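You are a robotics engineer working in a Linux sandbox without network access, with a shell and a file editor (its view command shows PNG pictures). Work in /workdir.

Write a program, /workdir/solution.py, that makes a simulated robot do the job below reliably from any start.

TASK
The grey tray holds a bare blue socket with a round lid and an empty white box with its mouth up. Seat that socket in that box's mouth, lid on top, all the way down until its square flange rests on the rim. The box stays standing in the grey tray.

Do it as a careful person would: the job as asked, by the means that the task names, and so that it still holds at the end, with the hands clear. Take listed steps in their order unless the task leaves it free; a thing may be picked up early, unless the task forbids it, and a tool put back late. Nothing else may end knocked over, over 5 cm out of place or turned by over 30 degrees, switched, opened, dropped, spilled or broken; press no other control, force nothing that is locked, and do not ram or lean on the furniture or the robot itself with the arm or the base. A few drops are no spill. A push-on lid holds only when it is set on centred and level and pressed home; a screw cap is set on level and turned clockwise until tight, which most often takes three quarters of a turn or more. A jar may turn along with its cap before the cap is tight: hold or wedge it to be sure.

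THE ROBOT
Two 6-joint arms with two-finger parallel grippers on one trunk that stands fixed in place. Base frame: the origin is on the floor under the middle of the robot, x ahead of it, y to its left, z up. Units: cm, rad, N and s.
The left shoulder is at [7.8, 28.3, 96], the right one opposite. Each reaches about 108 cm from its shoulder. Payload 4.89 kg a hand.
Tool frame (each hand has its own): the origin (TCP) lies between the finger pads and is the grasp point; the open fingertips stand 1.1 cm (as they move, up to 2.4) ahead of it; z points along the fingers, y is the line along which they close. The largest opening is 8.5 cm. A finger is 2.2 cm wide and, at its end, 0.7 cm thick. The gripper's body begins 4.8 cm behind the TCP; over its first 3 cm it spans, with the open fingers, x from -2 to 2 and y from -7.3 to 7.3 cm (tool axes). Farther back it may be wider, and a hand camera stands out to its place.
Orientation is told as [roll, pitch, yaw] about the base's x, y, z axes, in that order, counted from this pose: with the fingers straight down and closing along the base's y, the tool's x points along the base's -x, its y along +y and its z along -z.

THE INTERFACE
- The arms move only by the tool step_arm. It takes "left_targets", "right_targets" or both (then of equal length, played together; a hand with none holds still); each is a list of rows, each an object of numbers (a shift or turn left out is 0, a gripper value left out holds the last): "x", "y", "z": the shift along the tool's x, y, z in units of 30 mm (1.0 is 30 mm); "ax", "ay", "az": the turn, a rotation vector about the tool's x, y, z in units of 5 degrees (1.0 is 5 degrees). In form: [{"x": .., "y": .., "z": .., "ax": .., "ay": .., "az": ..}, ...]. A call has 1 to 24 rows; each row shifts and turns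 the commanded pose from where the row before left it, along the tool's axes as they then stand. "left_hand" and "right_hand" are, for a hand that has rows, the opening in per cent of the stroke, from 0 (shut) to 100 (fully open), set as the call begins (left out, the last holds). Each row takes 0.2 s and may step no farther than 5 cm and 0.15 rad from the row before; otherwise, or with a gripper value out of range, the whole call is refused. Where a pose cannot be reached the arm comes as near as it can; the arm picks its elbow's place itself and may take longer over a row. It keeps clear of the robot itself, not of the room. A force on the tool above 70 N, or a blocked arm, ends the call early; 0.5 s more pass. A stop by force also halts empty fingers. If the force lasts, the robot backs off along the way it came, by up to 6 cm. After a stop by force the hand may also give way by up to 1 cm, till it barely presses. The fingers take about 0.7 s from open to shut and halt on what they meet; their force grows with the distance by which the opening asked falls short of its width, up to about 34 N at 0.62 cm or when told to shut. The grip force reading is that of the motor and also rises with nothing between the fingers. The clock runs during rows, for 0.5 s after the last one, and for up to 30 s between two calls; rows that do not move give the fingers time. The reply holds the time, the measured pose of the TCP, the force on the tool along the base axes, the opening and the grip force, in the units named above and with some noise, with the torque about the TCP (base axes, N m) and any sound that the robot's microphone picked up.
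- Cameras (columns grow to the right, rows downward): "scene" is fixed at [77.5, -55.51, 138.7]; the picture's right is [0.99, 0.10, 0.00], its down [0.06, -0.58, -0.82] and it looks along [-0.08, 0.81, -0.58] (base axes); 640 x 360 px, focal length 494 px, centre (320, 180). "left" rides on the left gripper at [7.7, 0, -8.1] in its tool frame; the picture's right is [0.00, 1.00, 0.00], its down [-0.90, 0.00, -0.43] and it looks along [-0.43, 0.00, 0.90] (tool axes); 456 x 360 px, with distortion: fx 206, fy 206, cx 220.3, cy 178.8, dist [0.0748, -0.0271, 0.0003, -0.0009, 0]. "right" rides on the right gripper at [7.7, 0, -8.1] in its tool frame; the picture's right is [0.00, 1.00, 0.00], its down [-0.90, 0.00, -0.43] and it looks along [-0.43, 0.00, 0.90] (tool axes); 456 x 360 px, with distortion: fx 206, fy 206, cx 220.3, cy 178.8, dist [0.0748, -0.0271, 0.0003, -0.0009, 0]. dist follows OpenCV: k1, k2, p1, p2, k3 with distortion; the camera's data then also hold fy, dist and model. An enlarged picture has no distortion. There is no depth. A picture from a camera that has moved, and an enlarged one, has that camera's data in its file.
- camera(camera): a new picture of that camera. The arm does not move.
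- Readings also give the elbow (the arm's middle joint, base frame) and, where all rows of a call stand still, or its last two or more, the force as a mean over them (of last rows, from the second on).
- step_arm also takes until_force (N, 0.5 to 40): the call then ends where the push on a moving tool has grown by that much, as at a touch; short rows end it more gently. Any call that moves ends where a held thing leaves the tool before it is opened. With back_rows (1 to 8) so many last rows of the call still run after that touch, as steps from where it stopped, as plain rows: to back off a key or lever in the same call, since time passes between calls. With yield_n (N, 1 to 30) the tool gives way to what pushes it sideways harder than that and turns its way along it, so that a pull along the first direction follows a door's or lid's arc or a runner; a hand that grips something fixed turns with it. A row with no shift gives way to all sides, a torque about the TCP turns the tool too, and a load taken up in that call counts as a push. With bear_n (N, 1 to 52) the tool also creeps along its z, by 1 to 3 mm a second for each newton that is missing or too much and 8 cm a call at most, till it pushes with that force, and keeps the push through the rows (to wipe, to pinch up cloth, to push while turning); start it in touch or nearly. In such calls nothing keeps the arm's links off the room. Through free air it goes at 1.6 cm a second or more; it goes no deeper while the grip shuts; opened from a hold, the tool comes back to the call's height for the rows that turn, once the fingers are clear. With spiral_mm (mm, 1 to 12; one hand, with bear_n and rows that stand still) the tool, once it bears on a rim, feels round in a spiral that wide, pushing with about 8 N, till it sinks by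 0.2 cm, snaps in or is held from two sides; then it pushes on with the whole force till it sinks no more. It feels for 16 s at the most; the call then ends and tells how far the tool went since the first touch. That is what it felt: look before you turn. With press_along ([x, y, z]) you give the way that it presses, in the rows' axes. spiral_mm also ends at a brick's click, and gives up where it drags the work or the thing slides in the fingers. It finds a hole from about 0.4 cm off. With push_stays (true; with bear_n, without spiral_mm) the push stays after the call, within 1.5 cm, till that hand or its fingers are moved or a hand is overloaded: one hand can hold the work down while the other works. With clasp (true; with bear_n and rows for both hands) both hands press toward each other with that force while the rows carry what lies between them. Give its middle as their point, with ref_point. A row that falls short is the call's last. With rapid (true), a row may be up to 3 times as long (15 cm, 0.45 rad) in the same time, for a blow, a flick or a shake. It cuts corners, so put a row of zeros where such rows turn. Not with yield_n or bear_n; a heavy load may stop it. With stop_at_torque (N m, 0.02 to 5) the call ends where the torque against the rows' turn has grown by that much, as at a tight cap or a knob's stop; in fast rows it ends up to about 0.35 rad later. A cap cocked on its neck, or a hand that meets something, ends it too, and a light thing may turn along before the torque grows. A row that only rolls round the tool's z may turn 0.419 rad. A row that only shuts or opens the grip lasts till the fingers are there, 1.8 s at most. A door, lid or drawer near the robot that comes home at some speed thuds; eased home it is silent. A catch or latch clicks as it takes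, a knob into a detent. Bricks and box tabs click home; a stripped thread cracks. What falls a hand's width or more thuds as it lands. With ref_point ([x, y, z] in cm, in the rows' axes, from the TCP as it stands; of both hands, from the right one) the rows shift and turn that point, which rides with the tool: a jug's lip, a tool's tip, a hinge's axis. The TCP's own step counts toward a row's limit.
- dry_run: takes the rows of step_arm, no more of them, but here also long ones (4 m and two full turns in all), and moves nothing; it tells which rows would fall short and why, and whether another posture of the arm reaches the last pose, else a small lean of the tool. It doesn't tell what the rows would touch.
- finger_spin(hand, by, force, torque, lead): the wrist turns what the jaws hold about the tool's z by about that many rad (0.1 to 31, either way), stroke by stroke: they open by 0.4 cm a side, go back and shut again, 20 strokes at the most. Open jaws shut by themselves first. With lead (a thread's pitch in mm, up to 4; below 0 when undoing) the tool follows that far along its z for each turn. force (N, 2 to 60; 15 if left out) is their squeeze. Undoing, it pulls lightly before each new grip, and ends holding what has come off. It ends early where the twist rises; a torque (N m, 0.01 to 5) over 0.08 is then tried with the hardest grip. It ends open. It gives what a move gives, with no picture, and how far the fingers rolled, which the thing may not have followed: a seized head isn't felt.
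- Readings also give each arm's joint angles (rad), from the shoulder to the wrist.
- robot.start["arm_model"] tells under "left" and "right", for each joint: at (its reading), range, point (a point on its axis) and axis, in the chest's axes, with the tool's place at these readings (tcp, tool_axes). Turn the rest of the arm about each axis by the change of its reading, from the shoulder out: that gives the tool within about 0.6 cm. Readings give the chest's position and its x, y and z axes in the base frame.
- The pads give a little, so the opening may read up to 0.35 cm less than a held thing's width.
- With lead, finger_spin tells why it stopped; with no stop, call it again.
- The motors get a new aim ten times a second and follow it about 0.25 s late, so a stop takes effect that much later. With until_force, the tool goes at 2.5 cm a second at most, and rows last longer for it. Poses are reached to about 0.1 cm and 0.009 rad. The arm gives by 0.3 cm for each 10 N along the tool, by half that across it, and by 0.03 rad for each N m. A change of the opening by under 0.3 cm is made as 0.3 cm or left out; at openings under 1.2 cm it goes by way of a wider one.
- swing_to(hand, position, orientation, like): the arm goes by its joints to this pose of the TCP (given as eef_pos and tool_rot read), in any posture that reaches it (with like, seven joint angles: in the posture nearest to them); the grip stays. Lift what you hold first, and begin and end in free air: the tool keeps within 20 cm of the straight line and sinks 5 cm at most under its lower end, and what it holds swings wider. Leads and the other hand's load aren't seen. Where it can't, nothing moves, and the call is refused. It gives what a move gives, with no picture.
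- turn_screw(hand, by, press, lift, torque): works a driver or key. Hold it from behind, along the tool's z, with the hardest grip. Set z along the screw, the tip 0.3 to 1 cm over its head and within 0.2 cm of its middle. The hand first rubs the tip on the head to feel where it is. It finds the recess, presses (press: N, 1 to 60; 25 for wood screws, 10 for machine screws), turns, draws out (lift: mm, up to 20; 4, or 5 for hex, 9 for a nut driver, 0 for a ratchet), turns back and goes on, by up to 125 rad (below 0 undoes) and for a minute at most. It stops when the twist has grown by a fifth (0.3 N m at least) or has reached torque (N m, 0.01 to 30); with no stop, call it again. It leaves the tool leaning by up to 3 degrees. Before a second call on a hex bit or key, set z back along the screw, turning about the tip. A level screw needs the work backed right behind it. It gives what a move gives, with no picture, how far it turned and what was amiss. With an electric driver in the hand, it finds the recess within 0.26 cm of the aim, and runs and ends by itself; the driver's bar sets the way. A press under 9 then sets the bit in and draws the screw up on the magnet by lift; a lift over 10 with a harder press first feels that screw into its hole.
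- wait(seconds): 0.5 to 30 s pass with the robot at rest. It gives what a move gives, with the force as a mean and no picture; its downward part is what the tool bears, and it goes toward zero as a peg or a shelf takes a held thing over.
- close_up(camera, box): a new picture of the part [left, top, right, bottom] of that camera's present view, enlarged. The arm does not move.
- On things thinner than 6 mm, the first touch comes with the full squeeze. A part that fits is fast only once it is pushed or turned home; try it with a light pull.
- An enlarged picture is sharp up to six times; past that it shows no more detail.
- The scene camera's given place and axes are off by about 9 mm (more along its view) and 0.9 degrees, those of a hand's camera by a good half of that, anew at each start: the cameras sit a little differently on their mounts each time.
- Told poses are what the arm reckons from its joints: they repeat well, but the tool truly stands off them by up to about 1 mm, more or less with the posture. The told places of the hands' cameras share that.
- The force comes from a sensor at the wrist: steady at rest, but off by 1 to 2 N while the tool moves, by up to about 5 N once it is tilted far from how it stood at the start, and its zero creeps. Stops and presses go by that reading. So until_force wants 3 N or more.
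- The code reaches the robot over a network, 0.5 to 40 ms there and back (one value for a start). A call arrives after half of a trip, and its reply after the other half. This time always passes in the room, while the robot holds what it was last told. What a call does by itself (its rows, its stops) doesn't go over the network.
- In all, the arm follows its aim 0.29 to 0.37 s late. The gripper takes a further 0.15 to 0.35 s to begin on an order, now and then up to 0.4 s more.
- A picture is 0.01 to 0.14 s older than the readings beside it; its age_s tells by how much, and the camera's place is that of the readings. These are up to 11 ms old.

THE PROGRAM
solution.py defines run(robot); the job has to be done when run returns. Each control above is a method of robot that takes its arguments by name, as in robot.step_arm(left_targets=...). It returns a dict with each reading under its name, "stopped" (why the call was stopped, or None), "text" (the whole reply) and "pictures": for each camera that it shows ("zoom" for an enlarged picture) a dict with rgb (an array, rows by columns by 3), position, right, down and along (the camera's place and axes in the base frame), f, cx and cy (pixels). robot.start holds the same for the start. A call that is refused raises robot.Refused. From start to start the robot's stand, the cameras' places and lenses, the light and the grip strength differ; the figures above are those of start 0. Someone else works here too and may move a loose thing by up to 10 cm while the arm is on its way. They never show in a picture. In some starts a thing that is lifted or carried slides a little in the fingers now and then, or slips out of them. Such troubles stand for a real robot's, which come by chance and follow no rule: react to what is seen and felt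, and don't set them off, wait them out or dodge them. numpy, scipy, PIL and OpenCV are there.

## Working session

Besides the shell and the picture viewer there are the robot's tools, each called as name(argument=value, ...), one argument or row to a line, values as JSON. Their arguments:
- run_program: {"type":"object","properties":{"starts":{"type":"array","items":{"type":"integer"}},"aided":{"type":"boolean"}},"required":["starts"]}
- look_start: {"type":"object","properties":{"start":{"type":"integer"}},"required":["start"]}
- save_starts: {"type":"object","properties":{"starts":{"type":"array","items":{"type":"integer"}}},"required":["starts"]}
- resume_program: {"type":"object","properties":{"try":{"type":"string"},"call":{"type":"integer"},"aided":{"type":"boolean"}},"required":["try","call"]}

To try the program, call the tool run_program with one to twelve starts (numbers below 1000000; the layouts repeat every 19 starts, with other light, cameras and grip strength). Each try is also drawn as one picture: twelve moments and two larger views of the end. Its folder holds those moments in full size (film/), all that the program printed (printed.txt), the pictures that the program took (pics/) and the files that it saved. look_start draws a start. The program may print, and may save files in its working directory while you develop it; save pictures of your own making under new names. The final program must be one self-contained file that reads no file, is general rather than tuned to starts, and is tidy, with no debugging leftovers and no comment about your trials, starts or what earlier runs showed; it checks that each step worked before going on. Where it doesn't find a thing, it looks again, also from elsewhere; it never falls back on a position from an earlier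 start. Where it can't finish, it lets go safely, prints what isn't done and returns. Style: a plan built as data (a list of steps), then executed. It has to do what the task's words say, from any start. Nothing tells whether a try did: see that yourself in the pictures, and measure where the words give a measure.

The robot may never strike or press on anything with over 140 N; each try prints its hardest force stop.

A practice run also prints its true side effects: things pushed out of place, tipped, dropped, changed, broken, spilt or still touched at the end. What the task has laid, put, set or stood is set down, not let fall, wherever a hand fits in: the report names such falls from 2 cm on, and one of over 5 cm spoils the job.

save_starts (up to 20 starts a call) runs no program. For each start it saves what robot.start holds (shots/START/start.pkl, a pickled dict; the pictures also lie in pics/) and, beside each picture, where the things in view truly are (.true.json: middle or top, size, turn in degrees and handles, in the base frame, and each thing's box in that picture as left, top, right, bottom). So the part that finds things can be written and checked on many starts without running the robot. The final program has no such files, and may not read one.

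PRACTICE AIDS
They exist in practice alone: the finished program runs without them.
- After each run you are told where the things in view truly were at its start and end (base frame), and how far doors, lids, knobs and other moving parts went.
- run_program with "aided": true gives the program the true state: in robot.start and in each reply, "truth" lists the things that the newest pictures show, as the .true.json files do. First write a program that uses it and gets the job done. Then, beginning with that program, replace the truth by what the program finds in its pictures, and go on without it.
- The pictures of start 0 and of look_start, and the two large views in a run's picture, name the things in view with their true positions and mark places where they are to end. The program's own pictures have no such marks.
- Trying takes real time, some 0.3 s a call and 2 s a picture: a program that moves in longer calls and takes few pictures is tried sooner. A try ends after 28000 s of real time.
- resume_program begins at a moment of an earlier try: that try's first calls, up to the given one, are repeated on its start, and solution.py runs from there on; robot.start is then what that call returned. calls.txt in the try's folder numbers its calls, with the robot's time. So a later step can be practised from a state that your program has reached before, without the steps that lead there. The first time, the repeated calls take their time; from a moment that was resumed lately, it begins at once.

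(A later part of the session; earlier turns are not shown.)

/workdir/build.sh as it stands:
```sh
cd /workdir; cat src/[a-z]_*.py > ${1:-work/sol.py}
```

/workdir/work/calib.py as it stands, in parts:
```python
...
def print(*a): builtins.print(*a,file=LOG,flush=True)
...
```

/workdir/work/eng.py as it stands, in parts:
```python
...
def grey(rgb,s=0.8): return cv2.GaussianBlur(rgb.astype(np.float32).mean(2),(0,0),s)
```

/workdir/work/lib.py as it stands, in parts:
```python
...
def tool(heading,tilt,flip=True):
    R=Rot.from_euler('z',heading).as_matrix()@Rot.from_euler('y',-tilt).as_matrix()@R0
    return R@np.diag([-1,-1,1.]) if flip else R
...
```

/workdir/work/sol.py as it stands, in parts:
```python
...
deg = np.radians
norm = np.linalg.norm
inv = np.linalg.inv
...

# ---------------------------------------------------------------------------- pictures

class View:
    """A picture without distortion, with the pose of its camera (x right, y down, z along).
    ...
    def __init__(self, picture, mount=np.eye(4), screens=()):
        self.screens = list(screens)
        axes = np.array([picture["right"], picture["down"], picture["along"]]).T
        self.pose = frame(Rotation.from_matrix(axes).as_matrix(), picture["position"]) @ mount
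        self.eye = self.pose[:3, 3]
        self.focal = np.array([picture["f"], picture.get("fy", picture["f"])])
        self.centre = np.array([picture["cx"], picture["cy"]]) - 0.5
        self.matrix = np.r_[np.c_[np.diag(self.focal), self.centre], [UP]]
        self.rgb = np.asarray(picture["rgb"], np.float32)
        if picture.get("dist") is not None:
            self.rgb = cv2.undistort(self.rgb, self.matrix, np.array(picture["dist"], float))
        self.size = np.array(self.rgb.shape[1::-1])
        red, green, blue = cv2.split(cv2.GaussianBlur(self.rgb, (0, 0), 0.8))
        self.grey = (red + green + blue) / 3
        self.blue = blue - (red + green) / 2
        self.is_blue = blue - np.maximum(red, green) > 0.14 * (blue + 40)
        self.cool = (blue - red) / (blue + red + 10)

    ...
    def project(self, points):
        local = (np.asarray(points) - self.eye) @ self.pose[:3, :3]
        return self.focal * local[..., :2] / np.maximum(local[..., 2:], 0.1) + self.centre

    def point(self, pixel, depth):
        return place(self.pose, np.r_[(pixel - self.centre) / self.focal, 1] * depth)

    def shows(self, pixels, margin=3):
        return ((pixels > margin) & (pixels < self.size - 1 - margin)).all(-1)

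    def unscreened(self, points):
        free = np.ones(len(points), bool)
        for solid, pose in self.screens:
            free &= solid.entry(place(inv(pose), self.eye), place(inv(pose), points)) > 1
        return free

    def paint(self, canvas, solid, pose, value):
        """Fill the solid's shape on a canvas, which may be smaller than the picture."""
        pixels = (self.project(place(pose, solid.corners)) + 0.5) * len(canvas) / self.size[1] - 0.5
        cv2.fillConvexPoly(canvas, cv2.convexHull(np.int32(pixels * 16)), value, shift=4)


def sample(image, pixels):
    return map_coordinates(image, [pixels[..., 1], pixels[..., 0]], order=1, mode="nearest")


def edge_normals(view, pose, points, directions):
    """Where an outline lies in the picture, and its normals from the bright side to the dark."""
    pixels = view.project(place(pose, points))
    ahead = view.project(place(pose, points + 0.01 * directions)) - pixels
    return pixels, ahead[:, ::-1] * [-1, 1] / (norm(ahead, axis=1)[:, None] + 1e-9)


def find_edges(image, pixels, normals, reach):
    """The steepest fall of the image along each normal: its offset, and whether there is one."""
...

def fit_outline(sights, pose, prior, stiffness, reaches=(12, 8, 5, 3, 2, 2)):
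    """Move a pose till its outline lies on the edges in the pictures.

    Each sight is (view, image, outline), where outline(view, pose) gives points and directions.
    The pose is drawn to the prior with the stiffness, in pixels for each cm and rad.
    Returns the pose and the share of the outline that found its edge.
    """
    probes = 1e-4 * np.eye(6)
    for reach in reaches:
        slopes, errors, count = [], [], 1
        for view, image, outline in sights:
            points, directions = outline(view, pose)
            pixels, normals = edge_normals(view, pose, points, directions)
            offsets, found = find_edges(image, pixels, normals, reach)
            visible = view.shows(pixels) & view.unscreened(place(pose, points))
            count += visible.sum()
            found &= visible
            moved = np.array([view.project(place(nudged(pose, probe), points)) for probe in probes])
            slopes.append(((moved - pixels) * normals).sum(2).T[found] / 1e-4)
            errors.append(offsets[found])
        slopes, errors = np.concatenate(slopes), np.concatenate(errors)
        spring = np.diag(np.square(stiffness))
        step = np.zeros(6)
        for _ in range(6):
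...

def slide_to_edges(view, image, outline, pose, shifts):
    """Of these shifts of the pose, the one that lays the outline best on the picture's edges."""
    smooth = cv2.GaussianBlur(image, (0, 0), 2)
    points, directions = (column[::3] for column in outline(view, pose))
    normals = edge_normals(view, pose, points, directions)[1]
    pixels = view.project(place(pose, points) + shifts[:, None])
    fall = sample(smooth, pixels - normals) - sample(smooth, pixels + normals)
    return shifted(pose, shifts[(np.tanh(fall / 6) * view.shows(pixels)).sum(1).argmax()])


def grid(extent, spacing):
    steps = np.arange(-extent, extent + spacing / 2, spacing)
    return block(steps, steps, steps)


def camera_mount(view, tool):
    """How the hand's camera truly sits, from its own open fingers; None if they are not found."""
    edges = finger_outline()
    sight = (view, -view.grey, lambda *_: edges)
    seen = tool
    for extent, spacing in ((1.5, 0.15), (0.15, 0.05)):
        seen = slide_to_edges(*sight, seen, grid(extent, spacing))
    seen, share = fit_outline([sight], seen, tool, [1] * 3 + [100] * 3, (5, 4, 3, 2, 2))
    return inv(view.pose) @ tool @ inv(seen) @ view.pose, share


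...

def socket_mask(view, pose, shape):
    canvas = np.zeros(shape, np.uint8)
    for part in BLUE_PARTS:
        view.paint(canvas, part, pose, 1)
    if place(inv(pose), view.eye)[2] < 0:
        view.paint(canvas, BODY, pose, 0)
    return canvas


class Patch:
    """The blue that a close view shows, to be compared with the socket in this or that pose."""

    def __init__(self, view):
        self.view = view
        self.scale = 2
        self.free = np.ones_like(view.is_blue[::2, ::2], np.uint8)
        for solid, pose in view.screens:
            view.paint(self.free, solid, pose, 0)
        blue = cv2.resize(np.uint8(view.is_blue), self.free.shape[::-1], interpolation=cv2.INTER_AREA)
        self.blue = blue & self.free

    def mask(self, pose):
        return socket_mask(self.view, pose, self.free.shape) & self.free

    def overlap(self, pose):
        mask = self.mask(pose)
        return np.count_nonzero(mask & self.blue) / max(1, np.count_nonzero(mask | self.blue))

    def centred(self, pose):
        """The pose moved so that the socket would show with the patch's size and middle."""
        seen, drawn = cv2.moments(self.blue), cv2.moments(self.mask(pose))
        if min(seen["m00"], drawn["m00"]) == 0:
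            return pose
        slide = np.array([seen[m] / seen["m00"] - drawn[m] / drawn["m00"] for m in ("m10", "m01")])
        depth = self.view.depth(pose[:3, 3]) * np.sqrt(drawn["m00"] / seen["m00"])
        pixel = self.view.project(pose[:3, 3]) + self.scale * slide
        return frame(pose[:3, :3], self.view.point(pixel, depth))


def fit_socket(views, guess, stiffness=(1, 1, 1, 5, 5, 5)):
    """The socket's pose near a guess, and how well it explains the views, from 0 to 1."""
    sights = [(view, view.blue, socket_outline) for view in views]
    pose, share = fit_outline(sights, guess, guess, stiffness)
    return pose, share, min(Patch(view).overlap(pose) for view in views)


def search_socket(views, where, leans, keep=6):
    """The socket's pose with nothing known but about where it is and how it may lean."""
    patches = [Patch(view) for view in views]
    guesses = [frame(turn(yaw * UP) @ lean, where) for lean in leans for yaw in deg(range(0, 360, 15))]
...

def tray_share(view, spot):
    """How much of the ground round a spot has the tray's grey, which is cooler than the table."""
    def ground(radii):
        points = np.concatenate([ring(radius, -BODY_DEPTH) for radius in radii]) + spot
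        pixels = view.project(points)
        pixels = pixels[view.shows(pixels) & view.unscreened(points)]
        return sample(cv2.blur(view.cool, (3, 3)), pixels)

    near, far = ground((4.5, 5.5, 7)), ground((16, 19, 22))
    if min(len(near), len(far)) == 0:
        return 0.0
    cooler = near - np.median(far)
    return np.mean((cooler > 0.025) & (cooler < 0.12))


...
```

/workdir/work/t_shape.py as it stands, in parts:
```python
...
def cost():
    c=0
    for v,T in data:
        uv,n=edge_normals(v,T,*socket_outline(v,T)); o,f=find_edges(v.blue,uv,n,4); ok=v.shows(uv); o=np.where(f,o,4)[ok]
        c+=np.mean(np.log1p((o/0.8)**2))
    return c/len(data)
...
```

```bash
cd /workdir; cat > src/a_geometry.py <<'E'
"""Seat the bare blue socket in the mouth of the white box that stands in the grey tray.

The scene camera tells about where the tray is. A hand's camera, calibrated on its own fingers,
then measures the socket and the box by fitting their outlines. The hand takes the socket by the
sides of its lid and lowers it by feel. A socket that has fallen over is stood up first.

Lengths are in cm, angles in rad and forces in N. A pose is a 4 x 4 matrix in the base frame.
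"""
from collections import namedtuple
from functools import lru_cache
from itertools import product

import cv2
import numpy as np
from numpy import radians as deg
from numpy.linalg import inv, norm
from scipy.ndimage import map_coordinates
from scipy.spatial import ConvexHull
from scipy.spatial.transform import Rotation


class Setback(Exception):
    """A step did not work out."""


# ---------------------------------------------------------------------------- poses

AHEAD, LEFT, UP = np.eye(3)
FINGERS_DOWN = np.diag([-1.0, 1.0, -1.0])


def turn(vector):
    return Rotation.from_rotvec(vector).as_matrix()


def frame(axes=np.eye(3), origin=(0, 0, 0)):
    pose = np.eye(4)
    pose[:3, :3], pose[:3, 3] = axes, origin
    return pose


def place(pose, points):
    return np.asarray(points) @ pose[:3, :3].T + pose[:3, 3]


def shifted(pose, shift):
    return frame(pose[:3, :3], pose[:3, 3] + shift)


def nudged(pose, step):
    """The pose moved by step[:3] and turned about its own origin by step[3:]."""
    return frame(turn(step[3:]) @ pose[:3, :3], pose[:3, 3] + step[:3])


def difference(start, end):
    """The step that nudges one pose into another."""
    swing = Rotation.from_matrix(end[:3, :3] @ start[:3, :3].T).as_rotvec()
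    return np.r_[end[:3, 3] - start[:3, 3], swing]


def close(first, second, distance, angle):
    step = difference(first, second)
    return norm(step[:3]) < distance and norm(step[3:]) < angle


def between(start, end, stride, angle=0.1):
    """Evenly spaced poses on the straight way from start (left out) to end."""
    step = difference(start, end)
    count = int(max(norm(step[:3]) / stride, norm(step[3:]) / angle)) + 1
    return [nudged(start, step * (k + 1) / count) for k in range(count)]


def level_distance(first, second):
    return norm((np.asarray(first) - second)[..., :2], axis=-1)


# ---------------------------------------------------------------------------- shapes


def along_edges(starts, ends, spacing=0.12):
    """Evenly spaced points on line segments, with the direction of the line at each."""
    lengths = norm(ends - starts, axis=1)
    total = np.cumsum(lengths)
    at = np.arange(spacing / 2, total[-1], spacing)
    index = np.searchsorted(total, at)
    directions = (ends - starts)[index] / lengths[index, None]
    return ends[index] - directions * (total[index] - at)[:, None], directions


def along_loop(corners):
    return along_edges(corners, np.roll(corners, -1, 0))


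def joined(outlines):
    return tuple(np.concatenate(column) for column in zip(*outlines))


class Solid:
    """A convex piece, given by its corners."""

    def __init__(self, *corners):
        self.corners = np.concatenate(corners)
        hull = ConvexHull(self.corners)
        self.planes = np.unique(hull.equations.round(6), axis=0)
        starts, ends = hull.simplices.ravel(), np.roll(hull.simplices, 1, 1).ravel()
        self.skin = np.r_[self.corners, along_edges(self.corners[starts], self.corners[ends], 0.4)[0]]

    def distance(self, points):
        """How far the nearest of the points lies outside, at the least; below zero if inside."""
        return (points @ self.planes[:, :3].T + self.planes[:, 3]).max(1).min()

    def entry(self, eye, points):
        """Where the rays from the eye (0) through the points (1) enter; infinite for a miss."""
        slope = (points - eye) @ self.planes[:, :3].T
        at = -(self.planes[:, :3] @ eye + self.planes[:, 3]) / np.where(slope == 0, 1e-9, slope)
        enters = np.where(slope < 0, at, 0).max(1)
        leaves = np.where(slope >= 0, at, np.inf).min(1)
        return np.where(enters < leaves, enters, np.inf)


def block(xs, ys, zs):
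    return np.array(list(product(xs, ys, zs)), float)


def ring(radius, z, centre=(0, 0), count=32):
    angles = np.arange(count) * 2 * np.pi / count
    return np.c_[np.c_[np.cos(angles), np.sin(angles)] * radius + centre, np.full(count, z)]


def rounded_square(half, radius, z):
    corner = ring(radius, z, (half - radius, half - radius), 20)[:6]
    return np.concatenate([corner @ quarter.T for quarter in QUARTER_TURNS])


QUARTER_TURNS = [turn(k * np.pi / 2 * UP) for k in range(4)]

E
cat > src/b_models.py <<'E'
# The socket's frame lies in the middle of the flange's underside, z to the lid, x to the hinge.
HALF_SIDE = 2.5
FLANGE_THICKNESS = 0.3
LID_RADIUS = 2.2
BODY_RADIUS = 1.75
BODY_DEPTH = 2.4
HOLES = list(product((-1.9, 1.9), repeat=2))
HOLE_RADIUS = 0.2
FLANGE = Solid(*(rounded_square(HALF_SIDE, 0.5, z) for z in (0, FLANGE_THICKNESS)))
LID = Solid(ring(LID_RADIUS, 0.4), ring(LID_RADIUS, 1.22), ring(1.9, 1.4))
HINGE = Solid(block((2.0, 2.6), (-1.13, 1.13), [0.3]), block((2.0, 2.66), (-1.13, 1.13), [1.12]),
              block((2.1, 2.55), (-0.65, 0.65), [1.4]))
TAB = Solid(block((-2.67, -2.0), (-0.78, 0.78), (0.93, 1.08)))
BODY = Solid(ring(BODY_RADIUS, 0), ring(BODY_RADIUS, -1.45), ring(1.55, -BODY_DEPTH))
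BLUE_PARTS = (FLANGE, LID, HINGE, TAB)
SOCKET_CORNERS = np.concatenate([part.corners for part in (*BLUE_PARTS, BODY)])

# The ways in which the socket rests on level ground: upright, on an edge of its flange, on its lid.
UPRIGHT = [np.eye(3)]
ON_EDGE = [turn(deg(67) * LEFT) @ quarter for quarter in QUARTER_TURNS]
ON_LID = [turn(np.pi * LEFT)]
PROPPED = [turn(deg(tilt) * LEFT) @ turn(deg(45) * k * UP)
           for tilt in (20, 45, 90, 120, 150) for k in range(8)]

# The box's frame lies in the middle of its rim, z up.
BOX_HEIGHT = 4.2
BOX_WALL = 0.22
BOX = Solid(*(rounded_square(HALF_SIDE, 0.42, z) for z in (0, -BOX_HEIGHT)))


def rim_outline():
    """The edges of the box's rim: outside, inside between the corner posts, and screw holes."""
    inner = block([HALF_SIDE - BOX_WALL], (1.3, -1.3), [0])
    sides = np.array([inner @ quarter.T for quarter in QUARTER_TURNS])
    return joined([along_loop(BOX.corners[BOX.corners[:, 2] == 0]),
                   along_edges(sides[:, 0], sides[:, 1])]
                  + [along_loop(ring(0.12, 0, hole)[::-1]) for hole in HOLES])


# The gripper, in the tool's frame.
STROKE = 8.5
PAD_HALF_WIDTH = 1.1
WRIST_PARTS = [Solid(block((3, 9.2), (-2.3, 2.3), (-8, -11.3))),
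               Solid(block((-5, 0), (-1.6, 1.6), (-8, -11.6))),
               Solid(ring(3.8, -9.7, count=12), ring(3.8, -18, count=12))]


def fingertip(width):
    """How far the fingertips stand ahead of the TCP at this opening."""
    return np.sqrt(5.75 ** 2 - (width / 2 - 0.55) ** 2) - 3.3


@lru_cache(maxsize=None)
def gripper_parts(width):
    """The palm and both fingers, each with its pad, its rib and its links."""
    half, tip = width / 2, fingertip(width)
    pad = [block((-PAD_HALF_WIDTH, PAD_HALF_WIDTH), (half, half + 0.7), (tip - 3.75, tip))]
    rib = [block((-0.7, 0.7), (half + 0.7, half + 1.15), [tip - 0.6]),
           block((-0.7, 0.7), (half + 0.7, half + 1.35), (tip - 1.05, tip - 3.75))]
    links = [block((-2, 2), (half + 0.1, half + 1.5), [tip - 3.2]),
             block((-2, 2), (half, half + 3.1), (tip - 4.3, tip - 5)),
             block((-2, 2), (1.0, 4.5), [-7.8])]
    palm = Solid(block((-1, 1), (-1.6, 1.6), [-4.8]), block((-3, 3), (-3.8, 3.8), [-9.7]))
    return [palm] + [Solid(np.concatenate(part) * [1, side, 1])
                     for part in (pad, rib, links) for side in (1, -1)]


@lru_cache(maxsize=None)
def hand_corners(width):
    corners = np.concatenate([part.corners for part in gripper_parts(width) + WRIST_PARTS])
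    return corners[ConvexHull(corners).vertices]


def hand_gap(tool, width, solid, pose):
    """The room between the hand and a solid that stands at a pose."""
    relative = inv(pose) @ tool
    return min(max(min(solid.distance(place(relative, part.skin)),
                       part.distance(place(inv(relative), solid.skin))), -1)
               for part in gripper_parts(width) + WRIST_PARTS)


def finger_outline():
    """Edges of the fully open fingers as their own camera sees them."""
    edges = np.array([[(0.6, 4.25, 1.1), (-0.6, 4.25, 1.1)],
                      [(-1.1, 4.26, 0.4), (-1.1, 4.26, -2.3)],
                      [(-1.1, 4.3, -2.61), (-1.1, 4.45, -2.61)],
                      [(0.97, 4.85, 0.97), (0.97, 4.5, 0.97)],
                      [(1.1, 4.42, -2.5), (1.1, 4.42, 0.4)],
                      [(1.1, 4.94, -0.4), (1.1, 4.94, -2.5)],
                      [(0.7, 5.61, -1.9), (0.7, 5.61, -1.1)]])
    edges = np.concatenate([edges, edges[:, ::-1] * [1, -1, 1]])
    return along_edges(edges[:, 0], edges[:, 1], 0.06)


E
python3 - <<'E'
s=open('/workdir/src/c_vision.py').read()
s=s.replace('''        slopes, errors, count = [], [], 1
''','''        slopes, errors, count = [], [], 0
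''').replace("count += visible.sum()","count += max(visible.sum(), 0.4 * len(points), 1)")
a=s.index('def camera_mount')
s=s[:a]+'''def camera_mount(view, tool):
    """How a hand's camera truly sits, from its own open fingers; None if they are not found."""
    edges = finger_outline()
    sight = (view, -view.grey, lambda *_: edges)
    seen = tool
    for extent, spacing in ((1.8, 0.15), (0.15, 0.05)):
        seen = slide_to_edges(*sight, seen, grid(extent, spacing))
    seen, share = fit_outline(*sight, seen, tool, [1] * 3 + [100] * 3, (5, 4, 3, 2, 2))
    return inv(view.pose) @ tool @ inv(seen) @ view.pose if share > 0.8 else None
'''
a=s.index('def fit_outline'); b=s.index('def slide_to_edges')
s=s[:a]+'''def fit_outline(view, image, outline, pose, prior, stiffness, reaches):
    """Move a pose till its outline lies on the image's edges, looking for them ever nearer.

    outline(view, pose) gives points and directions. The pose is drawn to the prior with the
    stiffness, in pixels for each cm and rad. Returns it with the share of edges that were met.
    """
    spring = np.diag(np.square(stiffness))
    for reach in reaches:
        points, directions = outline(view, pose)
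        pixels, normals = edge_normals(view, pose, points, directions)
        visible = view.shows(pixels) & view.unscreened(place(pose, points))
        offsets, found = find_edges(image, pixels, normals, reach)
        moved = np.array([view.project(place(nudged(pose, probe), points))
                          for probe in 1e-4 * np.eye(6)])
        slopes = ((moved - pixels) * normals).sum(2).T[found & visible] / 1e-4
        errors = offsets[found & visible]
        step = np.zeros(6)
        for _ in range(6):
            weighted = slopes.T / (1 + ((errors - slopes @ step) / (0.3 * reach)) ** 2)
            step = np.linalg.solve(weighted @ slopes + spring,
                                   weighted @ errors + spring @ difference(pose, prior))
        pose = nudged(pose, step)
    met = np.count_nonzero(np.abs(errors - slopes @ step) < 1.5)
    return pose, met / max(visible.sum(), 0.4 * len(points), 1)


'''+s[b:]
s=s.replace('''        self.rgb = np.asarray(picture["rgb"], np.float32)
        if picture.get("dist") is not None:
            self.rgb = cv2.undistort(self.rgb, self.matrix, np.array(picture["dist"], float))
''','''        self.distortion = np.array(picture.get("dist", np.zeros(5)), float)
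        self.rgb = np.asarray(picture["rgb"], np.float32)
        if self.distortion.any():
            self.rgb = cv2.undistort(self.rgb, self.matrix, self.distortion)
''')
open('/workdir/src/c_vision.py','w').write(s)

s=open('/workdir/src/d_socket.py').read()
a=s.index('def socket_mask'); b=s.index('def tray_share')
s=s[:a]+'''class Patch:
    """The blue that a close view shows, at half size, to compare with the socket in a pose."""

    def __init__(self, view):
        self.view = view
        blue = cv2.resize(np.uint8(view.is_blue), None, fx=0.5, fy=0.5, interpolation=cv2.INTER_AREA)
        self.free = np.ones_like(blue)
        for solid, pose in view.screens:
            view.paint(self.free, solid, pose, 0)
        self.blue = blue & self.free

    def drawn(self, pose):
        canvas = np.zeros_like(self.blue)
        for part in BLUE_PARTS:
            self.view.paint(canvas, part, pose, 1)
        if place(inv(pose), self.view.eye)[2] < 0:
            self.view.paint(canvas, BODY, pose, 0)
        return canvas & self.free

    def overlap(self, pose):
        drawn = self.drawn(pose)
        return np.count_nonzero(drawn & self.blue) / max(1, np.count_nonzero(drawn | self.blue))

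    def centred(self, pose):
        """The pose moved so that the socket would show with the patch's size and middle."""
        seen, drawn = cv2.moments(self.blue), cv2.moments(self.drawn(pose))
        if min(seen["m00"], drawn["m00"]) == 0:
            return pose
        slide = np.array([seen[m] / seen["m00"] - drawn[m] / drawn["m00"] for m in ("m10", "m01")])
        depth = self.view.depth(pose[:3, 3]) * np.sqrt(drawn["m00"] / seen["m00"])
        return frame(pose[:3, :3], self.view.point(self.view.project(pose[:3, 3]) + 2 * slide, depth))

    def fit(self, guess):
        """The socket's pose near a guess, and how well it explains the view, from 0 to 1."""
        pose, share = fit_outline(self.view, self.view.blue, socket_outline, guess, guess,
                                  [1] * 3 + [5] * 3, (12, 8, 5, 3, 2, 2))
        return pose, (share + self.overlap(pose)) / 2

    def search(self, where, attitudes, tries=8):
        """The best fit of those that start near a point from the likeliest attitudes."""
        guesses = [self.centred(self.centred(frame(axes, where))) for axes in attitudes]
        guesses.sort(key=self.overlap, reverse=True)
        return max(map(self.fit, guesses[:tries]), key=lambda fit: fit[1])


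CERTAIN = 0.88
PLAUSIBLE = 0.72


def at_any_yaw(leans):
    return [turn(yaw * UP) @ lean for lean in leans for yaw in deg(range(0, 360, 15))]


def best_fit(fits):
    """The first certain pose among fits made one by one, else the best plausible, else None."""
    best, score = None, PLAUSIBLE
    for pose, quality in fits:
        if quality > score:
            best, score = pose, quality
        if score > CERTAIN:
            break
    return best


def identify_socket(view, where):
    """The pose of a socket that lies somehow near a point."""
    patch = Patch(view)
    return best_fit(patch.search(where, at_any_yaw(leans))
                    for leans in (UPRIGHT, ON_EDGE + ON_LID, PROPPED))


def track_socket(view, guess):
    """The pose of the socket where it is expected, or where it has slid to from there."""
    patch = Patch(view)

    def fits():
        yield patch.fit(guess)
        yield patch.search(guess[:3, 3], [turn(slip) @ guess[:3, :3] for slip in grid(0.4, 0.2)])

    return best_fit(fits())


def blue_spots(view, height=None):
    """Where blue things are: at this height if it is known, else as far off as a socket would be."""
    mask = cv2.morphologyEx(np.uint8(view.is_blue), cv2.MORPH_CLOSE, np.ones((3, 3), np.uint8))
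    _, _, stats, middles = cv2.connectedComponentsWithStats(mask)
    spots = []
    for area, middle in zip(stats[1:, cv2.CC_STAT_AREA], middles[1:]):
        ray = view.point(middle, 1) - view.eye
        if area > 100 and ray[2] < -0.1:
            face = 24.5 * -ray[2] + 4.5 * norm(ray[:2])
            by_size = view.focal[0] * np.sqrt(face / area)
            spots.append(view.eye + ray * (by_size if height is None else (height - view.eye[2]) / ray[2]))
    return spots


'''+'''def in_tray(view, foot):
    """Whether the ground round a thing's foot has the tray's grey, which is cooler than the table."""
    def ground(radii):
        points = np.concatenate([ring(radius, 0) for radius in radii]) + foot
        pixels = view.project(points)
        return sample(cv2.blur(view.cool, (3, 3)), pixels[view.shows(pixels) & view.unscreened(points)])

    near, far = ground((4.5, 5.5, 7)), ground((16, 19, 22))
    if min(len(near), len(far)) == 0:
        return False
    cooler = near - np.median(far)
    return np.mean((cooler > 0.025) & (cooler < 0.12)) > 0.38
'''
open('/workdir/src/d_socket.py','w').write(s)
E
cat > src/e_box.py <<'E'


# ---------------------------------------------------------------------------- the box, the ground


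def level_grid(middle, extent, scale):
    """Points on the level plane through middle, so many to a cm; columns along x, rows along y."""
    steps = np.arange(-extent * scale, extent * scale + 1) / scale
    return np.dstack([*np.meshgrid(steps, steps), np.zeros((len(steps),) * 2)]) + middle


def rim_pattern(yaw, scale):
    """An empty box from above: a bright rim with its corner posts, darker in and round it."""
    offsets = np.abs(level_grid((0, 0, 0), 3, scale) @ turn(yaw * UP))[..., :2]
    far, near = offsets.max(2), offsets.min(2)
    rim = (far < HALF_SIDE) & ((far > HALF_SIDE - BOX_WALL) | (near > 1.55))
    return cv2.GaussianBlur(np.float32(rim), (0, 0), 0.1 * scale)


def box_guesses(view, middle, scale=8):
    """Poses of what looks like an empty box with its rim as high as middle, the likeliest first."""
    points = level_grid(middle, 25, scale)
    pixels = view.project(points)
    plan = sample(view.grey, pixels)
    yaws = deg(range(-45, 45, 5))
    scores = np.array([cv2.matchTemplate(plan, rim_pattern(yaw, scale), cv2.TM_CCOEFF_NORMED)
                       for yaw in yaws])
    inside = (slice(3 * scale, -3 * scale),) * 2
    best = scores.max(0) * view.shows(pixels[inside], margin=20)
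    peaks = np.nonzero((best > 0.45) & (best == cv2.dilate(best, np.ones((3 * scale,) * 2))))
    return [frame(turn(yaws[scores[(..., *at)].argmax()] * UP), points[inside][at])
            for at in sorted(zip(*peaks), key=lambda at: -best[at])]


def fit_box(view, guess):
    """The pose of the standing box near a guess; None if its rim is not there."""
    edges = rim_outline()
    sight = (view, view.grey, lambda *_: edges)
    guess = slide_to_edges(*sight, guess, grid(0.6, 0.075))
    pose, share = fit_outline(*sight, guess, guess, [1, 1, 1, 1e5, 1e5, 1], (6, 4, 3, 2, 2))
    return pose if share > 0.7 else None


def bare_ground(view, middle, scale=4):
    """Points of the tray or the table near middle with nothing on or near them."""
    points = level_grid(middle, 30, scale)
    pixels = view.project(points)
    plan = cv2.GaussianBlur(np.log(sample(view.grey, pixels) + 20), (0, 0), 0.7)
    plain = (np.hypot(*np.gradient(plan)) < 0.035) & view.shows(pixels)
    warmth = sample(view.cool, pixels)
    plain &= np.abs(warmth - np.median(warmth[plain])) < 0.09
    plain &= np.abs(plan - np.median(plan[plain])) < 0.7
    room = cv2.distanceTransform(np.pad(np.uint8(plain), 1), cv2.DIST_L2, 5)[1:-1, 1:-1] / scale
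    return points[::scale, ::scale][room[::scale, ::scale] > 4]
E
cat > src/f_arm.py <<'E'


# ---------------------------------------------------------------------------- an arm

TOUCH_FORCE = 4
ROW_KEYS = ("x", "y", "z", "ax", "ay", "az")


class Arm:
    """One arm with its gripper and its camera."""

    def __init__(self, robot, side):
        self.robot, self.side = robot, side
        self.note(robot.start)
        self.parked = self.pose
        self.shut = False
        self.lens = View(robot.start["pictures"][side])
        self.camera = inv(self.pose) @ self.lens.pose
        self.mount = None

        chest = frame(np.array(robot.start["chest axes"]).T, robot.start["chest position"])
        model = robot.start["arm_model"][side]
        points, tcp = place(chest, model["point"]), place(chest, model["tcp"])
        axes = np.array(model["axis"]) @ chest[:3, :3].T
        wrist = points[5] + axes[5] * ((tcp - points[5]) @ axes[5])
        self.shoulder = points[0]
        self.offset = (wrist - points[0]) @ axes[1]
        self.span = sum(norm(np.cross(points[b] - points[a], axes[1])) for a, b in ((1, 3), (3, 4)))
        self.wrist_length, self.hand_length = norm(wrist - points[5]), norm(tcp - wrist)
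        self.roll_sign = np.sign(axes[6] @ (tcp - wrist))
        self.roll_limit = model["range"][6][1]

    def note(self, reply):
        axes = Rotation.from_euler("xyz", reply[f"{self.side}_tool_rot"]).as_matrix() @ FINGERS_DOWN
        self.pose = frame(axes, reply[f"{self.side}_eef_pos"])
        self.width = reply[f"{self.side}_grip_width"]
        self.joints = list(reply[f"{self.side}_joint angles"])
        return reply["stopped"]

    def posture(self, tools):
        """For tool poses: the reach to spare, the last joint's angle, the first wrist joint's height."""
        along = tools[..., :3, 2]
        wrist = tools[..., :3, 3] - self.hand_length * along - self.shoulder
        bearing = (np.arctan2(wrist[..., 1], wrist[..., 0])
                   - np.arcsin(np.clip(self.offset / norm(wrist[..., :2], axis=-1), -1, 1)))
        across = np.stack([-np.sin(bearing), np.cos(bearing), 0 * bearing], -1)
        link = np.cross(along, across)
        link /= norm(link, axis=-1, keepdims=True) + 1e-9
        joint = wrist - self.offset * across - self.wrist_length * link
        roll = np.arctan2((link * tools[..., :3, 1]).sum(-1), -(link * tools[..., :3, 0]).sum(-1))
        return self.span - norm(joint, axis=-1), self.roll_sign * roll, joint[..., 2] + self.shoulder[2]

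    def strain(self, tools, floor):
        """How near tool poses come to the arm's limits; infinite where they are beyond them."""
        spare, roll, height = self.posture(tools)
        spare_roll = self.roll_limit - np.abs(roll)
        possible = ((spare > 0.4) & (spare_roll > 0.03) & (height > floor + 6.5)
                    & (tools[..., 2, 2] < -np.cos(deg(63))))
        return np.where(possible, np.maximum(0, 3 - spare) + 6 * np.maximum(0, 0.35 - spare_roll), np.inf)

    def can_follow(self, tools, floor):
        tools = np.array(tools)
        rolls = self.posture(tools)[1]
        return np.isfinite(self.strain(tools, floor)).all() and (np.abs(np.diff(rolls)) < 1).all()

    def play(self, rows, **options):
        """Run rows of step_arm; returns why they were stopped, if they were."""
        for first in range(0, len(rows), 24):
            options[f"{self.side}_targets"] = rows[first:first + 24]
            stopped = self.note(self.robot.step_arm(**options))
            if stopped:
                return stopped
        return None

    def rows_to(self, goals, stride):
        rows, last = [], self.pose
        for goal in goals:
            for pose in between(last, goal, stride):
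                shift, swing = difference(last, pose).reshape(2, 3) @ last[:3, :3]
                rows.append(dict(zip(ROW_KEYS, map(float, np.r_[shift / 3, swing / deg(5)]))))
                last = pose
        return rows

    def arrived(self, goal, stopped):
        if stopped or not close(self.pose, goal, 0.5, deg(3)):
            raise Setback(f"the {self.side} hand did not get through ({stopped or 'it fell short'})")

    def move(self, *goals, stride=2.0, **options):
        """Go through poses in straight lines and come to rest."""
        self.arrived(goals[-1], self.play(self.rows_to(goals, stride) + [{}, {}], **options))

    def touch(self, goal):
        """Creep toward a pose; tells whether something was met on the way."""
        return bool(self.play(self.rows_to([goal], 0.3) + [{}], until_force=TOUCH_FORCE))

    def swing(self, goal):
        """Go by the joints, with an empty hand and through free air."""
        like = self.joints[:6] + [float(self.posture(goal)[1])]
        angles = Rotation.from_matrix(goal[:3, :3] @ FINGERS_DOWN).as_euler("xyz")
        stopped = self.note(self.robot.swing_to(hand=self.side, position=goal[:3, 3].tolist(),
                                                orientation=angles.tolist(), like=like))
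        self.rest()
        self.arrived(goal, stopped)

    def rest(self, seconds=0.5):
        self.note(self.robot.wait(seconds=seconds))

    def set_opening(self, width):
        """Open to a width, or shut at 0."""
        self.shut = width == 0
        for _ in range(3):
            self.play([{}] * 4, **{f"{self.side}_hand": min(100.0, 100 * float(width) / STROKE)})
            if self.shut or abs(self.width - min(width, STROKE)) < 0.3:
                return
        raise Setback(f"the {self.side} fingers did not open as asked")

    def view(self, picture, screens):
        fingers = [(part, self.pose) for part in gripper_parts(round(self.width + 0.05, 1))]
        return View(picture, self.mount, fingers + list(screens))

    def look(self, screens=()):
        return self.view(self.robot.camera(camera=self.side)["pictures"][self.side], screens)

    def enlarge(self, point, radius, mount):
        local = place(inv(self.pose @ self.camera @ mount), point)
        if local[2] < 3:
            return None
        middle = cv2.projectPoints(local[None], np.zeros(3), np.zeros(3), self.lens.matrix,
                                   self.lens.distortion)[0].ravel()
        if not self.lens.shows(middle):
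            return None
        half = self.lens.size / 2 * min(1, 2 * self.lens.focal[0] * radius / local[2] / self.lens.size[1])
        middle = np.clip(middle, half, self.lens.size - half)
        box = np.r_[middle - half, middle + half].round().astype(int).tolist()
        return self.robot.close_up(camera=self.side, box=box)["pictures"]["zoom"]

    def look_at(self, point, radius, screens=()):
        """A close view of what is round a point; None if the camera does not face it."""
        picture = self.enlarge(point, radius, self.mount)
        return picture and self.view(picture, screens)

    def calibrate(self):
        picture = self.enlarge(place(self.pose, (0, 0, -1)), 6.5, np.eye(4))
        self.mount = camera_mount(View(picture), self.pose)
        if self.mount is None:
            raise Setback(f"the {self.side} camera does not make out its own fingers")
E
cat > src/g_grips.py <<'E'


# ---------------------------------------------------------------------------- grips and ways

Grip = namedtuple("Grip", "tool width cost")
Transfer = namedtuple("Transfer", "arm grip opening source target is_seat")

STANDOFF = 3.5
GROUND_CLEARANCE = 1.2
REGRIP_COST = 12


def grips_round_axis(inward, stop, width, azimuths, cost):
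    """Tool poses in the socket's frame that close across its axis, up to the height stop."""
    tip = fingertip(width)
    for azimuth, lean in product(azimuths, range(-72, 73, 8)):
        for closing in np.outer((1, -1), turn(deg(azimuth) * UP) @ LEFT):
            along = turn(deg(lean) * closing) @ inward
            side = np.cross(closing, along)
            origin = -0.55 * np.clip(side @ inward / (along @ inward), -1, 1) * side - (tip - 0.55) * along
            deepest = PAD_HALF_WIDTH * abs(side @ inward) + tip * (along @ inward)
            origin[2] = stop - deepest * inward[2]
            yield Grip(frame(np.c_[side, closing, along], origin), width, cost(azimuth, lean))


@lru_cache(maxsize=None)
def all_grips():
    """By the sides of the lid, as seating needs it; else from hinge to tab, or by the body."""
    above_flange = FLANGE_THICKNESS + 0.12
    by_lid = grips_round_axis(-UP, above_flange, 2 * LID_RADIUS, range(-45, 46, 5),
                              lambda azimuth, lean: abs(azimuth) / 15 + abs(abs(lean) - 48) / 12)
    ends = np.r_[HINGE.skin, TAB.skin]
    grips = [grip for grip in by_lid if min(part.distance(place(inv(grip.tool), ends))
                                            for part in gripper_parts(grip.width)) > 0.1]
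    grips += grips_round_axis(-UP, above_flange, 5.3, [90], lambda azimuth, lean: 6)
    grips += grips_round_axis(UP, -0.15, 2 * BODY_RADIUS, range(0, 180, 15), lambda azimuth, lean: 3)
    return grips


def backed_off(tool, distance=STANDOFF):
    return shifted(tool, -distance * tool[:3, 2])


def seats(box):
    return [box @ frame(quarter) for quarter in QUARTER_TURNS]


def at_height(socket, grip, height):
    """The socket's pose moved up or down so that it and the hand just clear a height."""
    lowest = min(place(socket, SOCKET_CORNERS)[:, 2].min(),
                 place(socket @ grip.tool, hand_corners(grip.width))[:, 2].min())
    return shifted(socket, (height - lowest) * UP)


def carrying_way(source, target, grip, box):
    """Tool poses that lift the socket just above the box's rim and bring it over a target."""
    return [at_height(socket, grip, box[2, 3] + 0.5) @ grip.tool
            for socket in [source] + between(source, target, 2.0)]


class Planner:
    """Chooses the arm, the grip and the place for the next move of the socket."""

    def __init__(self, arms, arm_in_use, box):
        self.arms, self.box, self.floor = arms, box, box[2, 3] - BOX_HEIGHT
        self.grips = all_grips()
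        self.tools = np.array([grip.tool for grip in self.grips])
        self.costs = np.array([[grip.cost + 5 * (arm is not arm_in_use) for grip in self.grips]
                               for arm in arms])

    def strain(self, socket):
        """The cost of holding the socket in this pose, for each arm and each grip."""
        tools = socket @ self.tools
        lowest = np.empty(len(tools))
        widths = np.array([grip.width for grip in self.grips])
        for width in set(widths):
            corners = np.r_[hand_corners(width), hand_corners(width + 1)]
            alike = tools[widths == width]
            lowest[widths == width] = (alike[:, 2, :3] @ corners.T).min(1) + alike[:, 2, 3]
        camera_below = 4 * np.maximum(0, -tools[:, 2, 0])
        return np.where(lowest > self.floor + GROUND_CLEARANCE,
                        [arm.strain(tools, self.floor) + camera_below for arm in self.arms], np.inf)

    def opening(self, tool, grip):
        """An opening at which the hand can come to this pose and leave it past the box."""
        for slack, room in ((1.0, 0.3), (0.5, 0.1)):
            way = [backed_off(tool, distance) for distance in (0, 1, 2, STANDOFF)]
            if all(hand_gap(pose, grip.width + slack, BOX, self.box) > room for pose in way):
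                return grip.width + slack
        return None

    def checked(self, arm, grip, source, target, is_seat):
        """The transfer, if the hand clears the box and the arm can follow the whole way."""
        take, leave = source @ grip.tool, target @ grip.tool
        way = [backed_off(take), take, *carrying_way(source, target, grip, self.box),
               leave, backed_off(leave)]
        if not arm.can_follow(way, self.floor):
            return None
        opening = self.opening(take, grip)
        if opening is None or not (is_seat or self.opening(leave, grip)):
            return None
        return Transfer(arm, grip, opening, source, target, is_seat)

    def cheapest(self, source, targets, costs, is_seat):
        swings = np.array([norm(difference(source, target)[3:]) for target in targets])
        costs = costs + self.costs + self.strain(source) + swings[:, None, None]
        for index in np.argsort(costs, axis=None)[:min(400, np.isfinite(costs).sum())]:
            target, arm, grip = np.unravel_index(index, costs.shape)
            transfer = self.checked(self.arms[arm], self.grips[grip], source, targets[target], is_seat)
            if transfer:
                return transfer
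        return None

    def to_seat(self, source):
        """The transfer straight into the box, if there is one."""
        return self.cheapest(source, seats(self.box), self.seating_costs(), True)

    def seating_costs(self):
        from_above = np.array([grip.tool[2, 2] < 0 for grip in self.grips])
        return np.where(from_above, [self.strain(seat) for seat in seats(self.box)], np.inf)

    def to_rest(self, source, ground):
        """The transfer to that resting pose on bare ground from which the box is best reached."""
        if len(ground) == 0:
            return None
        spots = [ground[np.argmin(np.maximum(level_distance(ground, arm.shoulder), arm.span)
                                  + 0.3 * level_distance(ground, self.box[:3, 3]))] for arm in self.arms]
        rests = [frame(axes, spot - (SOCKET_CORNERS @ axes[2]).min() * UP)
                 for spot in spots for axes in at_any_yaw(UPRIGHT + ON_EDGE)]
        strains = np.array([self.strain(rest) for rest in rests])
        onward = self.seating_costs().min(0)
        for _ in range(2):
            to_go = REGRIP_COST + (strains + self.costs + onward).min((1, 2))[:, None, None]
            onward = np.minimum(onward, (strains + to_go).min(0))
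        return self.cheapest(source, rests, strains + to_go, False)
E
cat > src/h_job.py <<'E'


# ---------------------------------------------------------------------------- the job

# Places of the TCP from which to look at a point: so far before it, to its left and above it.
FIRST_VIEWPOINTS = [(-14, 0, 17), (-20, 0, 24), (-14, -12, 20), (-14, 12, 20)]
VIEWPOINTS = [(-10, 0, 12)] + FIRST_VIEWPOINTS
FREE_HEIGHT = 14


def looking(heading, tilt):
    """The tool's axes with the fingers leaning forward and the camera on top."""
    return turn(heading * UP) @ turn(-tilt * LEFT) @ FINGERS_DOWN @ QUARTER_TURNS[2]


class Job:
    """What is known of the socket and the box, and the steps that act on it."""

    def __init__(self, robot):
        self.robot = robot
        self.arms = [Arm(robot, side) for side in ("right", "left")]
        self.arm = None
        self.spot = None
        self.socket = None
        self.box = None
        self.transfer = None
        self.grip = None

    @property
    def floor(self):
        return self.spot[2] - BODY_DEPTH if self.box is None else self.box[2, 3] - BOX_HEIGHT

    def is_seated(self):
        return self.box is not None and self.socket is not None and any(
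            close(self.socket, seat, 0.25, deg(4)) for seat in seats(self.box))

    # Getting about and looking

    def use(self, arm):
        if self.arm not in (None, arm):
            self.arm.swing(self.arm.parked)
        self.arm = arm

    def view_from(self, point, offset):
        """Bring a hand's camera to a viewpoint and take a wide picture there."""
        headings = deg(range(-60, 61, 10))
        poses = np.array([frame(looking(heading, deg(48)), point + turn(heading * UP) @ offset)
                          for heading in headings])
        costs = np.array([arm.strain(poses, self.floor) + np.abs(headings)
                          + 5 * (self.arm not in (None, arm))
                          + level_distance(point, arm.shoulder) / 10 for arm in self.arms])
        if np.isinf(costs).all():
            return None
        arm, pose = np.unravel_index(costs.argmin(), costs.shape)
        self.use(self.arms[arm])
        self.arm.swing(poses[pose])
        self.ready_camera()
        return self.arm.look()

    def ready_camera(self):
        if self.arm.width < STROKE - 0.1:
            self.arm.set_opening(STROKE)
        if self.arm.mount is None:
            self.arm.calibrate()

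    def views(self, point):
        """Wide views of a point from one place after another."""
        for offset in FIRST_VIEWPOINTS if self.socket is None else VIEWPOINTS:
            view = self.view_from(point, offset)
            if view:
                yield view

    def measure_box(self, guess, screens=()):
        view = self.arm.look_at(guess[:3, 3], 4, screens)
        box = view and fit_box(view, guess)
        if box is not None:
            self.box = box
        return box is not None

    def spot_box(self, view, screens=()):
        """Find an empty box in the tray in a wide view, and measure it."""
        middle = np.r_[self.spot[:2], self.floor + BOX_HEIGHT]
        return any(self.measure_box(guess, screens) for guess in box_guesses(view, middle)
                   if in_tray(view, guess[:3, 3] - BOX_HEIGHT * UP))

    def measure_hold(self):
        """Make sure that the socket is still in the hand, and see just how it sits there."""
        expected = self.arm.pose @ inv(self.grip.tool)
        self.spot = np.r_[expected[:2, 3], self.floor + BODY_DEPTH]
        if self.arm.width < self.grip.width - 1:
            raise Setback("the socket has left the fingers")
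        view = self.arm.look_at(expected[:3, 3], 4)
        socket = view and track_socket(view, expected)
        if socket is None or not close(socket, expected, 1.5, deg(35)):
            raise Setback("the socket is not seen as it was gripped")
        self.socket = socket
        self.grip = self.grip._replace(tool=inv(socket) @ self.arm.pose)

    def carry_over(self, target):
        way = carrying_way(self.socket, target, self.grip, self.box)
        if not self.arm.can_follow([self.arm.pose, *way], self.floor):
            raise Setback("the arm cannot bring the socket there as it is now held")
        self.arm.move(*way)
        self.measure_hold()

    def put_back(self):
        """Set a held socket down where it was taken from."""
        grip, source = self.transfer.grip, self.transfer.source
        if not close(self.arm.pose, source @ grip.tool, 0.5, deg(5)):
            self.arm.move(*carrying_way(self.arm.pose @ inv(grip.tool), source, grip, self.box))
            self.arm.touch(shifted(source @ grip.tool, -0.5 * UP))

    def clear_hand(self):
        """Let go safely of what is held and bring the hand up into free air."""
        arm = self.arm
        if arm is None:
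            return
        if arm.shut:
            arm.rest(1)
            if arm.width > 0.2:
                self.put_back()
                arm.set_opening(max(self.transfer.opening, arm.width + 0.5))
        if arm.pose[2, 3] < self.floor + FREE_HEIGHT - 3:
            back = backed_off(arm.pose)
            arm.move(back, shifted(back, max(0, self.floor + FREE_HEIGHT - back[2, 3]) * UP))
        if arm.shut:
            arm.set_opening(STROKE)

    # The steps

    def find_tray(self):
        """Find about where the socket is: a blue thing on the tray's grey."""
        self.clear_hand()

        def views():
            yield View(self.robot.camera(camera="scene")["pictures"]["scene"])
            for arm in self.arms:
                self.use(arm)
                arm.swing(frame(looking(deg(25) * np.sign(arm.shoulder[1]) * -1, deg(60)), arm.parked[:3, 3]))
                self.ready_camera()
                yield arm.look()
                yield View(self.robot.camera(camera="scene")["pictures"]["scene"])

        for view in views():
            for spot in blue_spots(view):
                if in_tray(view, spot - (BODY_DEPTH + 1) * UP):
                    self.spot, self.socket = spot, None
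                    return
        raise Setback("no camera shows a blue socket in a grey tray")

    def is_ours(self, view, socket):
        """Whether a socket is the bare one: in the tray, in our box, or fallen beside them."""
        foot = np.r_[socket[:2, 3], place(socket, SOCKET_CORNERS)[:, 2].min()]
        if self.box is None:
            return in_tray(view, foot)
        return foot[2] < self.floor + 1 or level_distance(foot, self.box[:3, 3]) < 15

    def find_socket(self):
        self.clear_hand()
        for view in self.views(self.spot):
            spots = blue_spots(view, None if self.box is None else self.floor + BODY_DEPTH + 0.5)
            for spot in sorted(spots, key=lambda spot: level_distance(spot, self.spot))[:2]:
                near = self.arm.look_at(spot, 5.5)
                socket = near and identify_socket(near, spot)
                if socket is not None and self.is_ours(view, socket):
                    self.socket, self.spot, self.wide = socket, socket[:3, 3], view
                    return
        raise Setback("the socket is not in sight")

    def find_box(self):
        if self.spot_box(self.wide):
            return
        if self.box is not None and level_distance(self.spot, self.box[:3, 3]) < 4:
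            return  # The socket lies in or on the box and hides its mouth.
        if not any(self.spot_box(view) for view in self.views(self.spot)):
            raise Setback("no empty box is seen in the tray")

    def choose_transfer(self):
        planner = Planner(self.arms, self.arm, self.box)
        self.transfer = planner.to_seat(self.socket)
        if self.transfer is None:
            middle = np.r_[(self.spot + self.box[:3, 3])[:2] / 2, self.floor]
            view = self.view_from(middle, (-22, 0, 28))
            self.transfer = view and planner.to_rest(self.socket, bare_ground(view, middle))
        if self.transfer is None:
            raise Setback("neither hand can take the socket as it lies")

    def reach(self):
        arm, grip, opening, source = self.transfer[:4]
        self.use(arm)
        waiting = backed_off(source @ grip.tool)
        arm.swing(shifted(waiting, (self.floor + FREE_HEIGHT - waiting[2, 3]) * UP))
        self.ready_camera()
        arm.set_opening(opening)
        arm.move(waiting)
        view = arm.look_at(source[:3, 3], 4)
        socket = view and track_socket(view, source)
        if socket is None or not close(socket, source, 0.6, deg(6)):
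            raise Setback("the socket is no longer where it was")
        self.socket = socket
        self.transfer = self.transfer._replace(source=socket)
        arm.move(backed_off(socket @ grip.tool))
        arm.move(socket @ grip.tool, stride=0.5, until_force=2 * TOUCH_FORCE)

    def take(self):
        self.grip = self.transfer.grip
        self.arm.set_opening(0)
        if abs(self.arm.width - self.grip.width) > 0.35:
            raise Setback(f"the fingers shut to {self.arm.width:.1f} cm, not {self.grip.width:.1f}")

    def lift(self):
        self.measure_hold()
        self.carry_over(self.socket)

    def recheck_box(self):
        """Measure the box again just before it is hidden under the socket."""
        if not self.transfer.is_seat:
            return
        for aside in (None, (-8, 0, 0), (-3, -9, 0), (-3, 9, 0)):
            if aside:
                self.carry_over(shifted(self.transfer.target, aside))
            screens = [(part, self.socket) for part in (*BLUE_PARTS, BODY)]
            if self.measure_box(self.box, screens) or self.spot_box(self.arm.look(screens), screens):
                seat = min(seats(self.box), key=lambda seat: norm(difference(seat, self.transfer.target)[3:]))
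                self.transfer = self.transfer._replace(target=seat)
                return
        raise Setback("the box is not in sight")

    def carry(self):
        target = self.transfer.target
        for _ in range(4):
            self.carry_over(target)
            if close(self.socket, at_height(target, self.grip, self.box[2, 3] + 0.5), 0.15, deg(2)):
                return
        raise Setback("the socket does not stay lined up")

    def lower(self):
        """Lower the socket by feel till it rests, and set it right if it rests awry."""
        target, is_seat = self.transfer.target, self.transfer.is_seat
        for _ in range(4):
            touched = any(self.arm.touch(shifted(target, -depth * UP) @ self.grip.tool)
                          for depth in (0.2, 0.45, 0.7))
            self.measure_hold()
            if not touched:
                raise Setback("nothing bears the socket where it should rest")
            if close(self.socket, target, *((0.15, deg(2)) if is_seat else (1, deg(12)))):
                return
            self.arm.move(shifted(self.arm.pose, 0.5 * UP))
            if self.socket[2, 3] > target[2, 3] + 1:
                raise Setback("the socket meets something on its way down")
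            self.arm.move(shifted(target, 0.5 * UP) @ self.grip.tool, stride=0.5)
        raise Setback("the socket does not come to rest squarely")

    def let_go(self):
        self.arm.set_opening(self.grip.width + 1)
        self.clear_hand()

    def check_seat(self):
        self.find_socket()
        if not self.is_seated():
            raise Setback("the socket is not seated yet")

    def withdraw(self):
        self.arm.swing(self.arm.parked)


# ---------------------------------------------------------------------------- the plan

Step = namedtuple("Step", "goal action on_setback unless", defaults=[None])

PLAN = [
    Step("find the tray", Job.find_tray, "find the tray"),
    Step("find the socket", Job.find_socket, "find the tray"),
    Step("find the box", Job.find_box, "find the socket", Job.is_seated),
    Step("choose a grip", Job.choose_transfer, "find the socket", Job.is_seated),
    Step("reach for the socket", Job.reach, "find the socket", Job.is_seated),
    Step("grip the socket", Job.take, "find the socket", Job.is_seated),
    Step("lift the socket", Job.lift, "find the socket", Job.is_seated),
    Step("check the box", Job.recheck_box, "find the socket", Job.is_seated),
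    Step("carry the socket", Job.carry, "find the socket", Job.is_seated),
    Step("lower the socket", Job.lower, "lift the socket", Job.is_seated),
    Step("let go", Job.let_go, "find the socket"),
    Step("check the seat", Job.check_seat, "find the box"),
    Step("withdraw the hand", Job.withdraw, "withdraw the hand"),
]
MOST_SETBACKS = 14


def run(robot):
    job = Job(robot)
    goals = [step.goal for step in PLAN]
    index = setbacks = 0
    while index < len(PLAN) and setbacks <= MOST_SETBACKS:
        step = PLAN[index]
        try:
            if not (step.unless and step.unless(job)):
                step.action(job)
            index += 1
        except (Setback, robot.Refused) as trouble:
            print(f"{step.goal}: {trouble}")
            setbacks += 1
            index = goals.index(step.on_setback)
    if index == len(PLAN):
        print("The socket is seated in the box.")
        return
    try:
        job.clear_hand()
    except (Setback, robot.Refused) as trouble:
        print(f"clear the hand: {trouble}")
    print(f"Not done: {', '.join(goals[index:])}.")
E
sh build.sh; cat > work/t_plan.py <<'E'
import sys,pickle,time; sys.path.insert(0,'work')
from sol import *
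np.set_printoptions(precision=2,suppress=True,linewidth=200)
class R: pass
r=R(); r.start=pickle.load(open('shots/0/start.pkl','rb'))
arms=[Arm(r,s) for s in ('right','left')]
def descr(t):
    if t is None: return None
    out=[t.arm.side,'w',t.grip.width,t.opening,'cost %.1f'%t.grip.cost]
    for S in (t.source,t.target):
        T=S@t.grip.tool; z=T[:3,2]
        out.append('[hd %.0f tilt %.0f camup %.1f | spare %.1f roll %.2f h %.1f]'%(np.degrees(np.arctan2(z[1],z[0])),np.degrees(np.arccos(-z[2])),T[2,0],*t.arm.posture(T)))
    return ' '.join(map(str,out))
if __name__=='__main__':
    for a in arms: print(a.posture(a.pose),a.joints,a.span,a.offset)
    t=time.time(); print(len(all_grips()),time.time()-t)
    for S,B in (((93,-1.6),(93,10.4)),((98,-11.6),(98,.4)),((98,-6.6),(98,5.4)),((98,-0.4),(98,5.4)),((98,-0.0),(98,5.4)),((91.8,5),(98,5.4))):
      for yaw in (0,11,-11):
        t=time.time(); P=Planner(arms,arms[0],frame(origin=(*B,82.5))); tr=P.to_seat(frame(turn(deg(yaw)*UP),(*S,80.7)))
        print(S,yaw,descr(tr),'%.2f'%(time.time()-t))
E
python3 work/t_plan.py
```

```text
(np.float64(25.514523986415377), np.float64(0.2676792188192111), np.float64(131.65236091902486)) [0.269, 0.113, 0.0, 1.625, 1.742, 1.571, 0.269] 81.7038898566165 13.405928536237115
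(np.float64(21.14945296488971), np.float64(-0.12887004987224085), np.float64(135.43300004466084)) [-0.129, 0.162, 0.0, 1.473, 1.635, 1.571, -0.129] 81.70771093782709 -13.401983536079324
1032 0.4556448459625244
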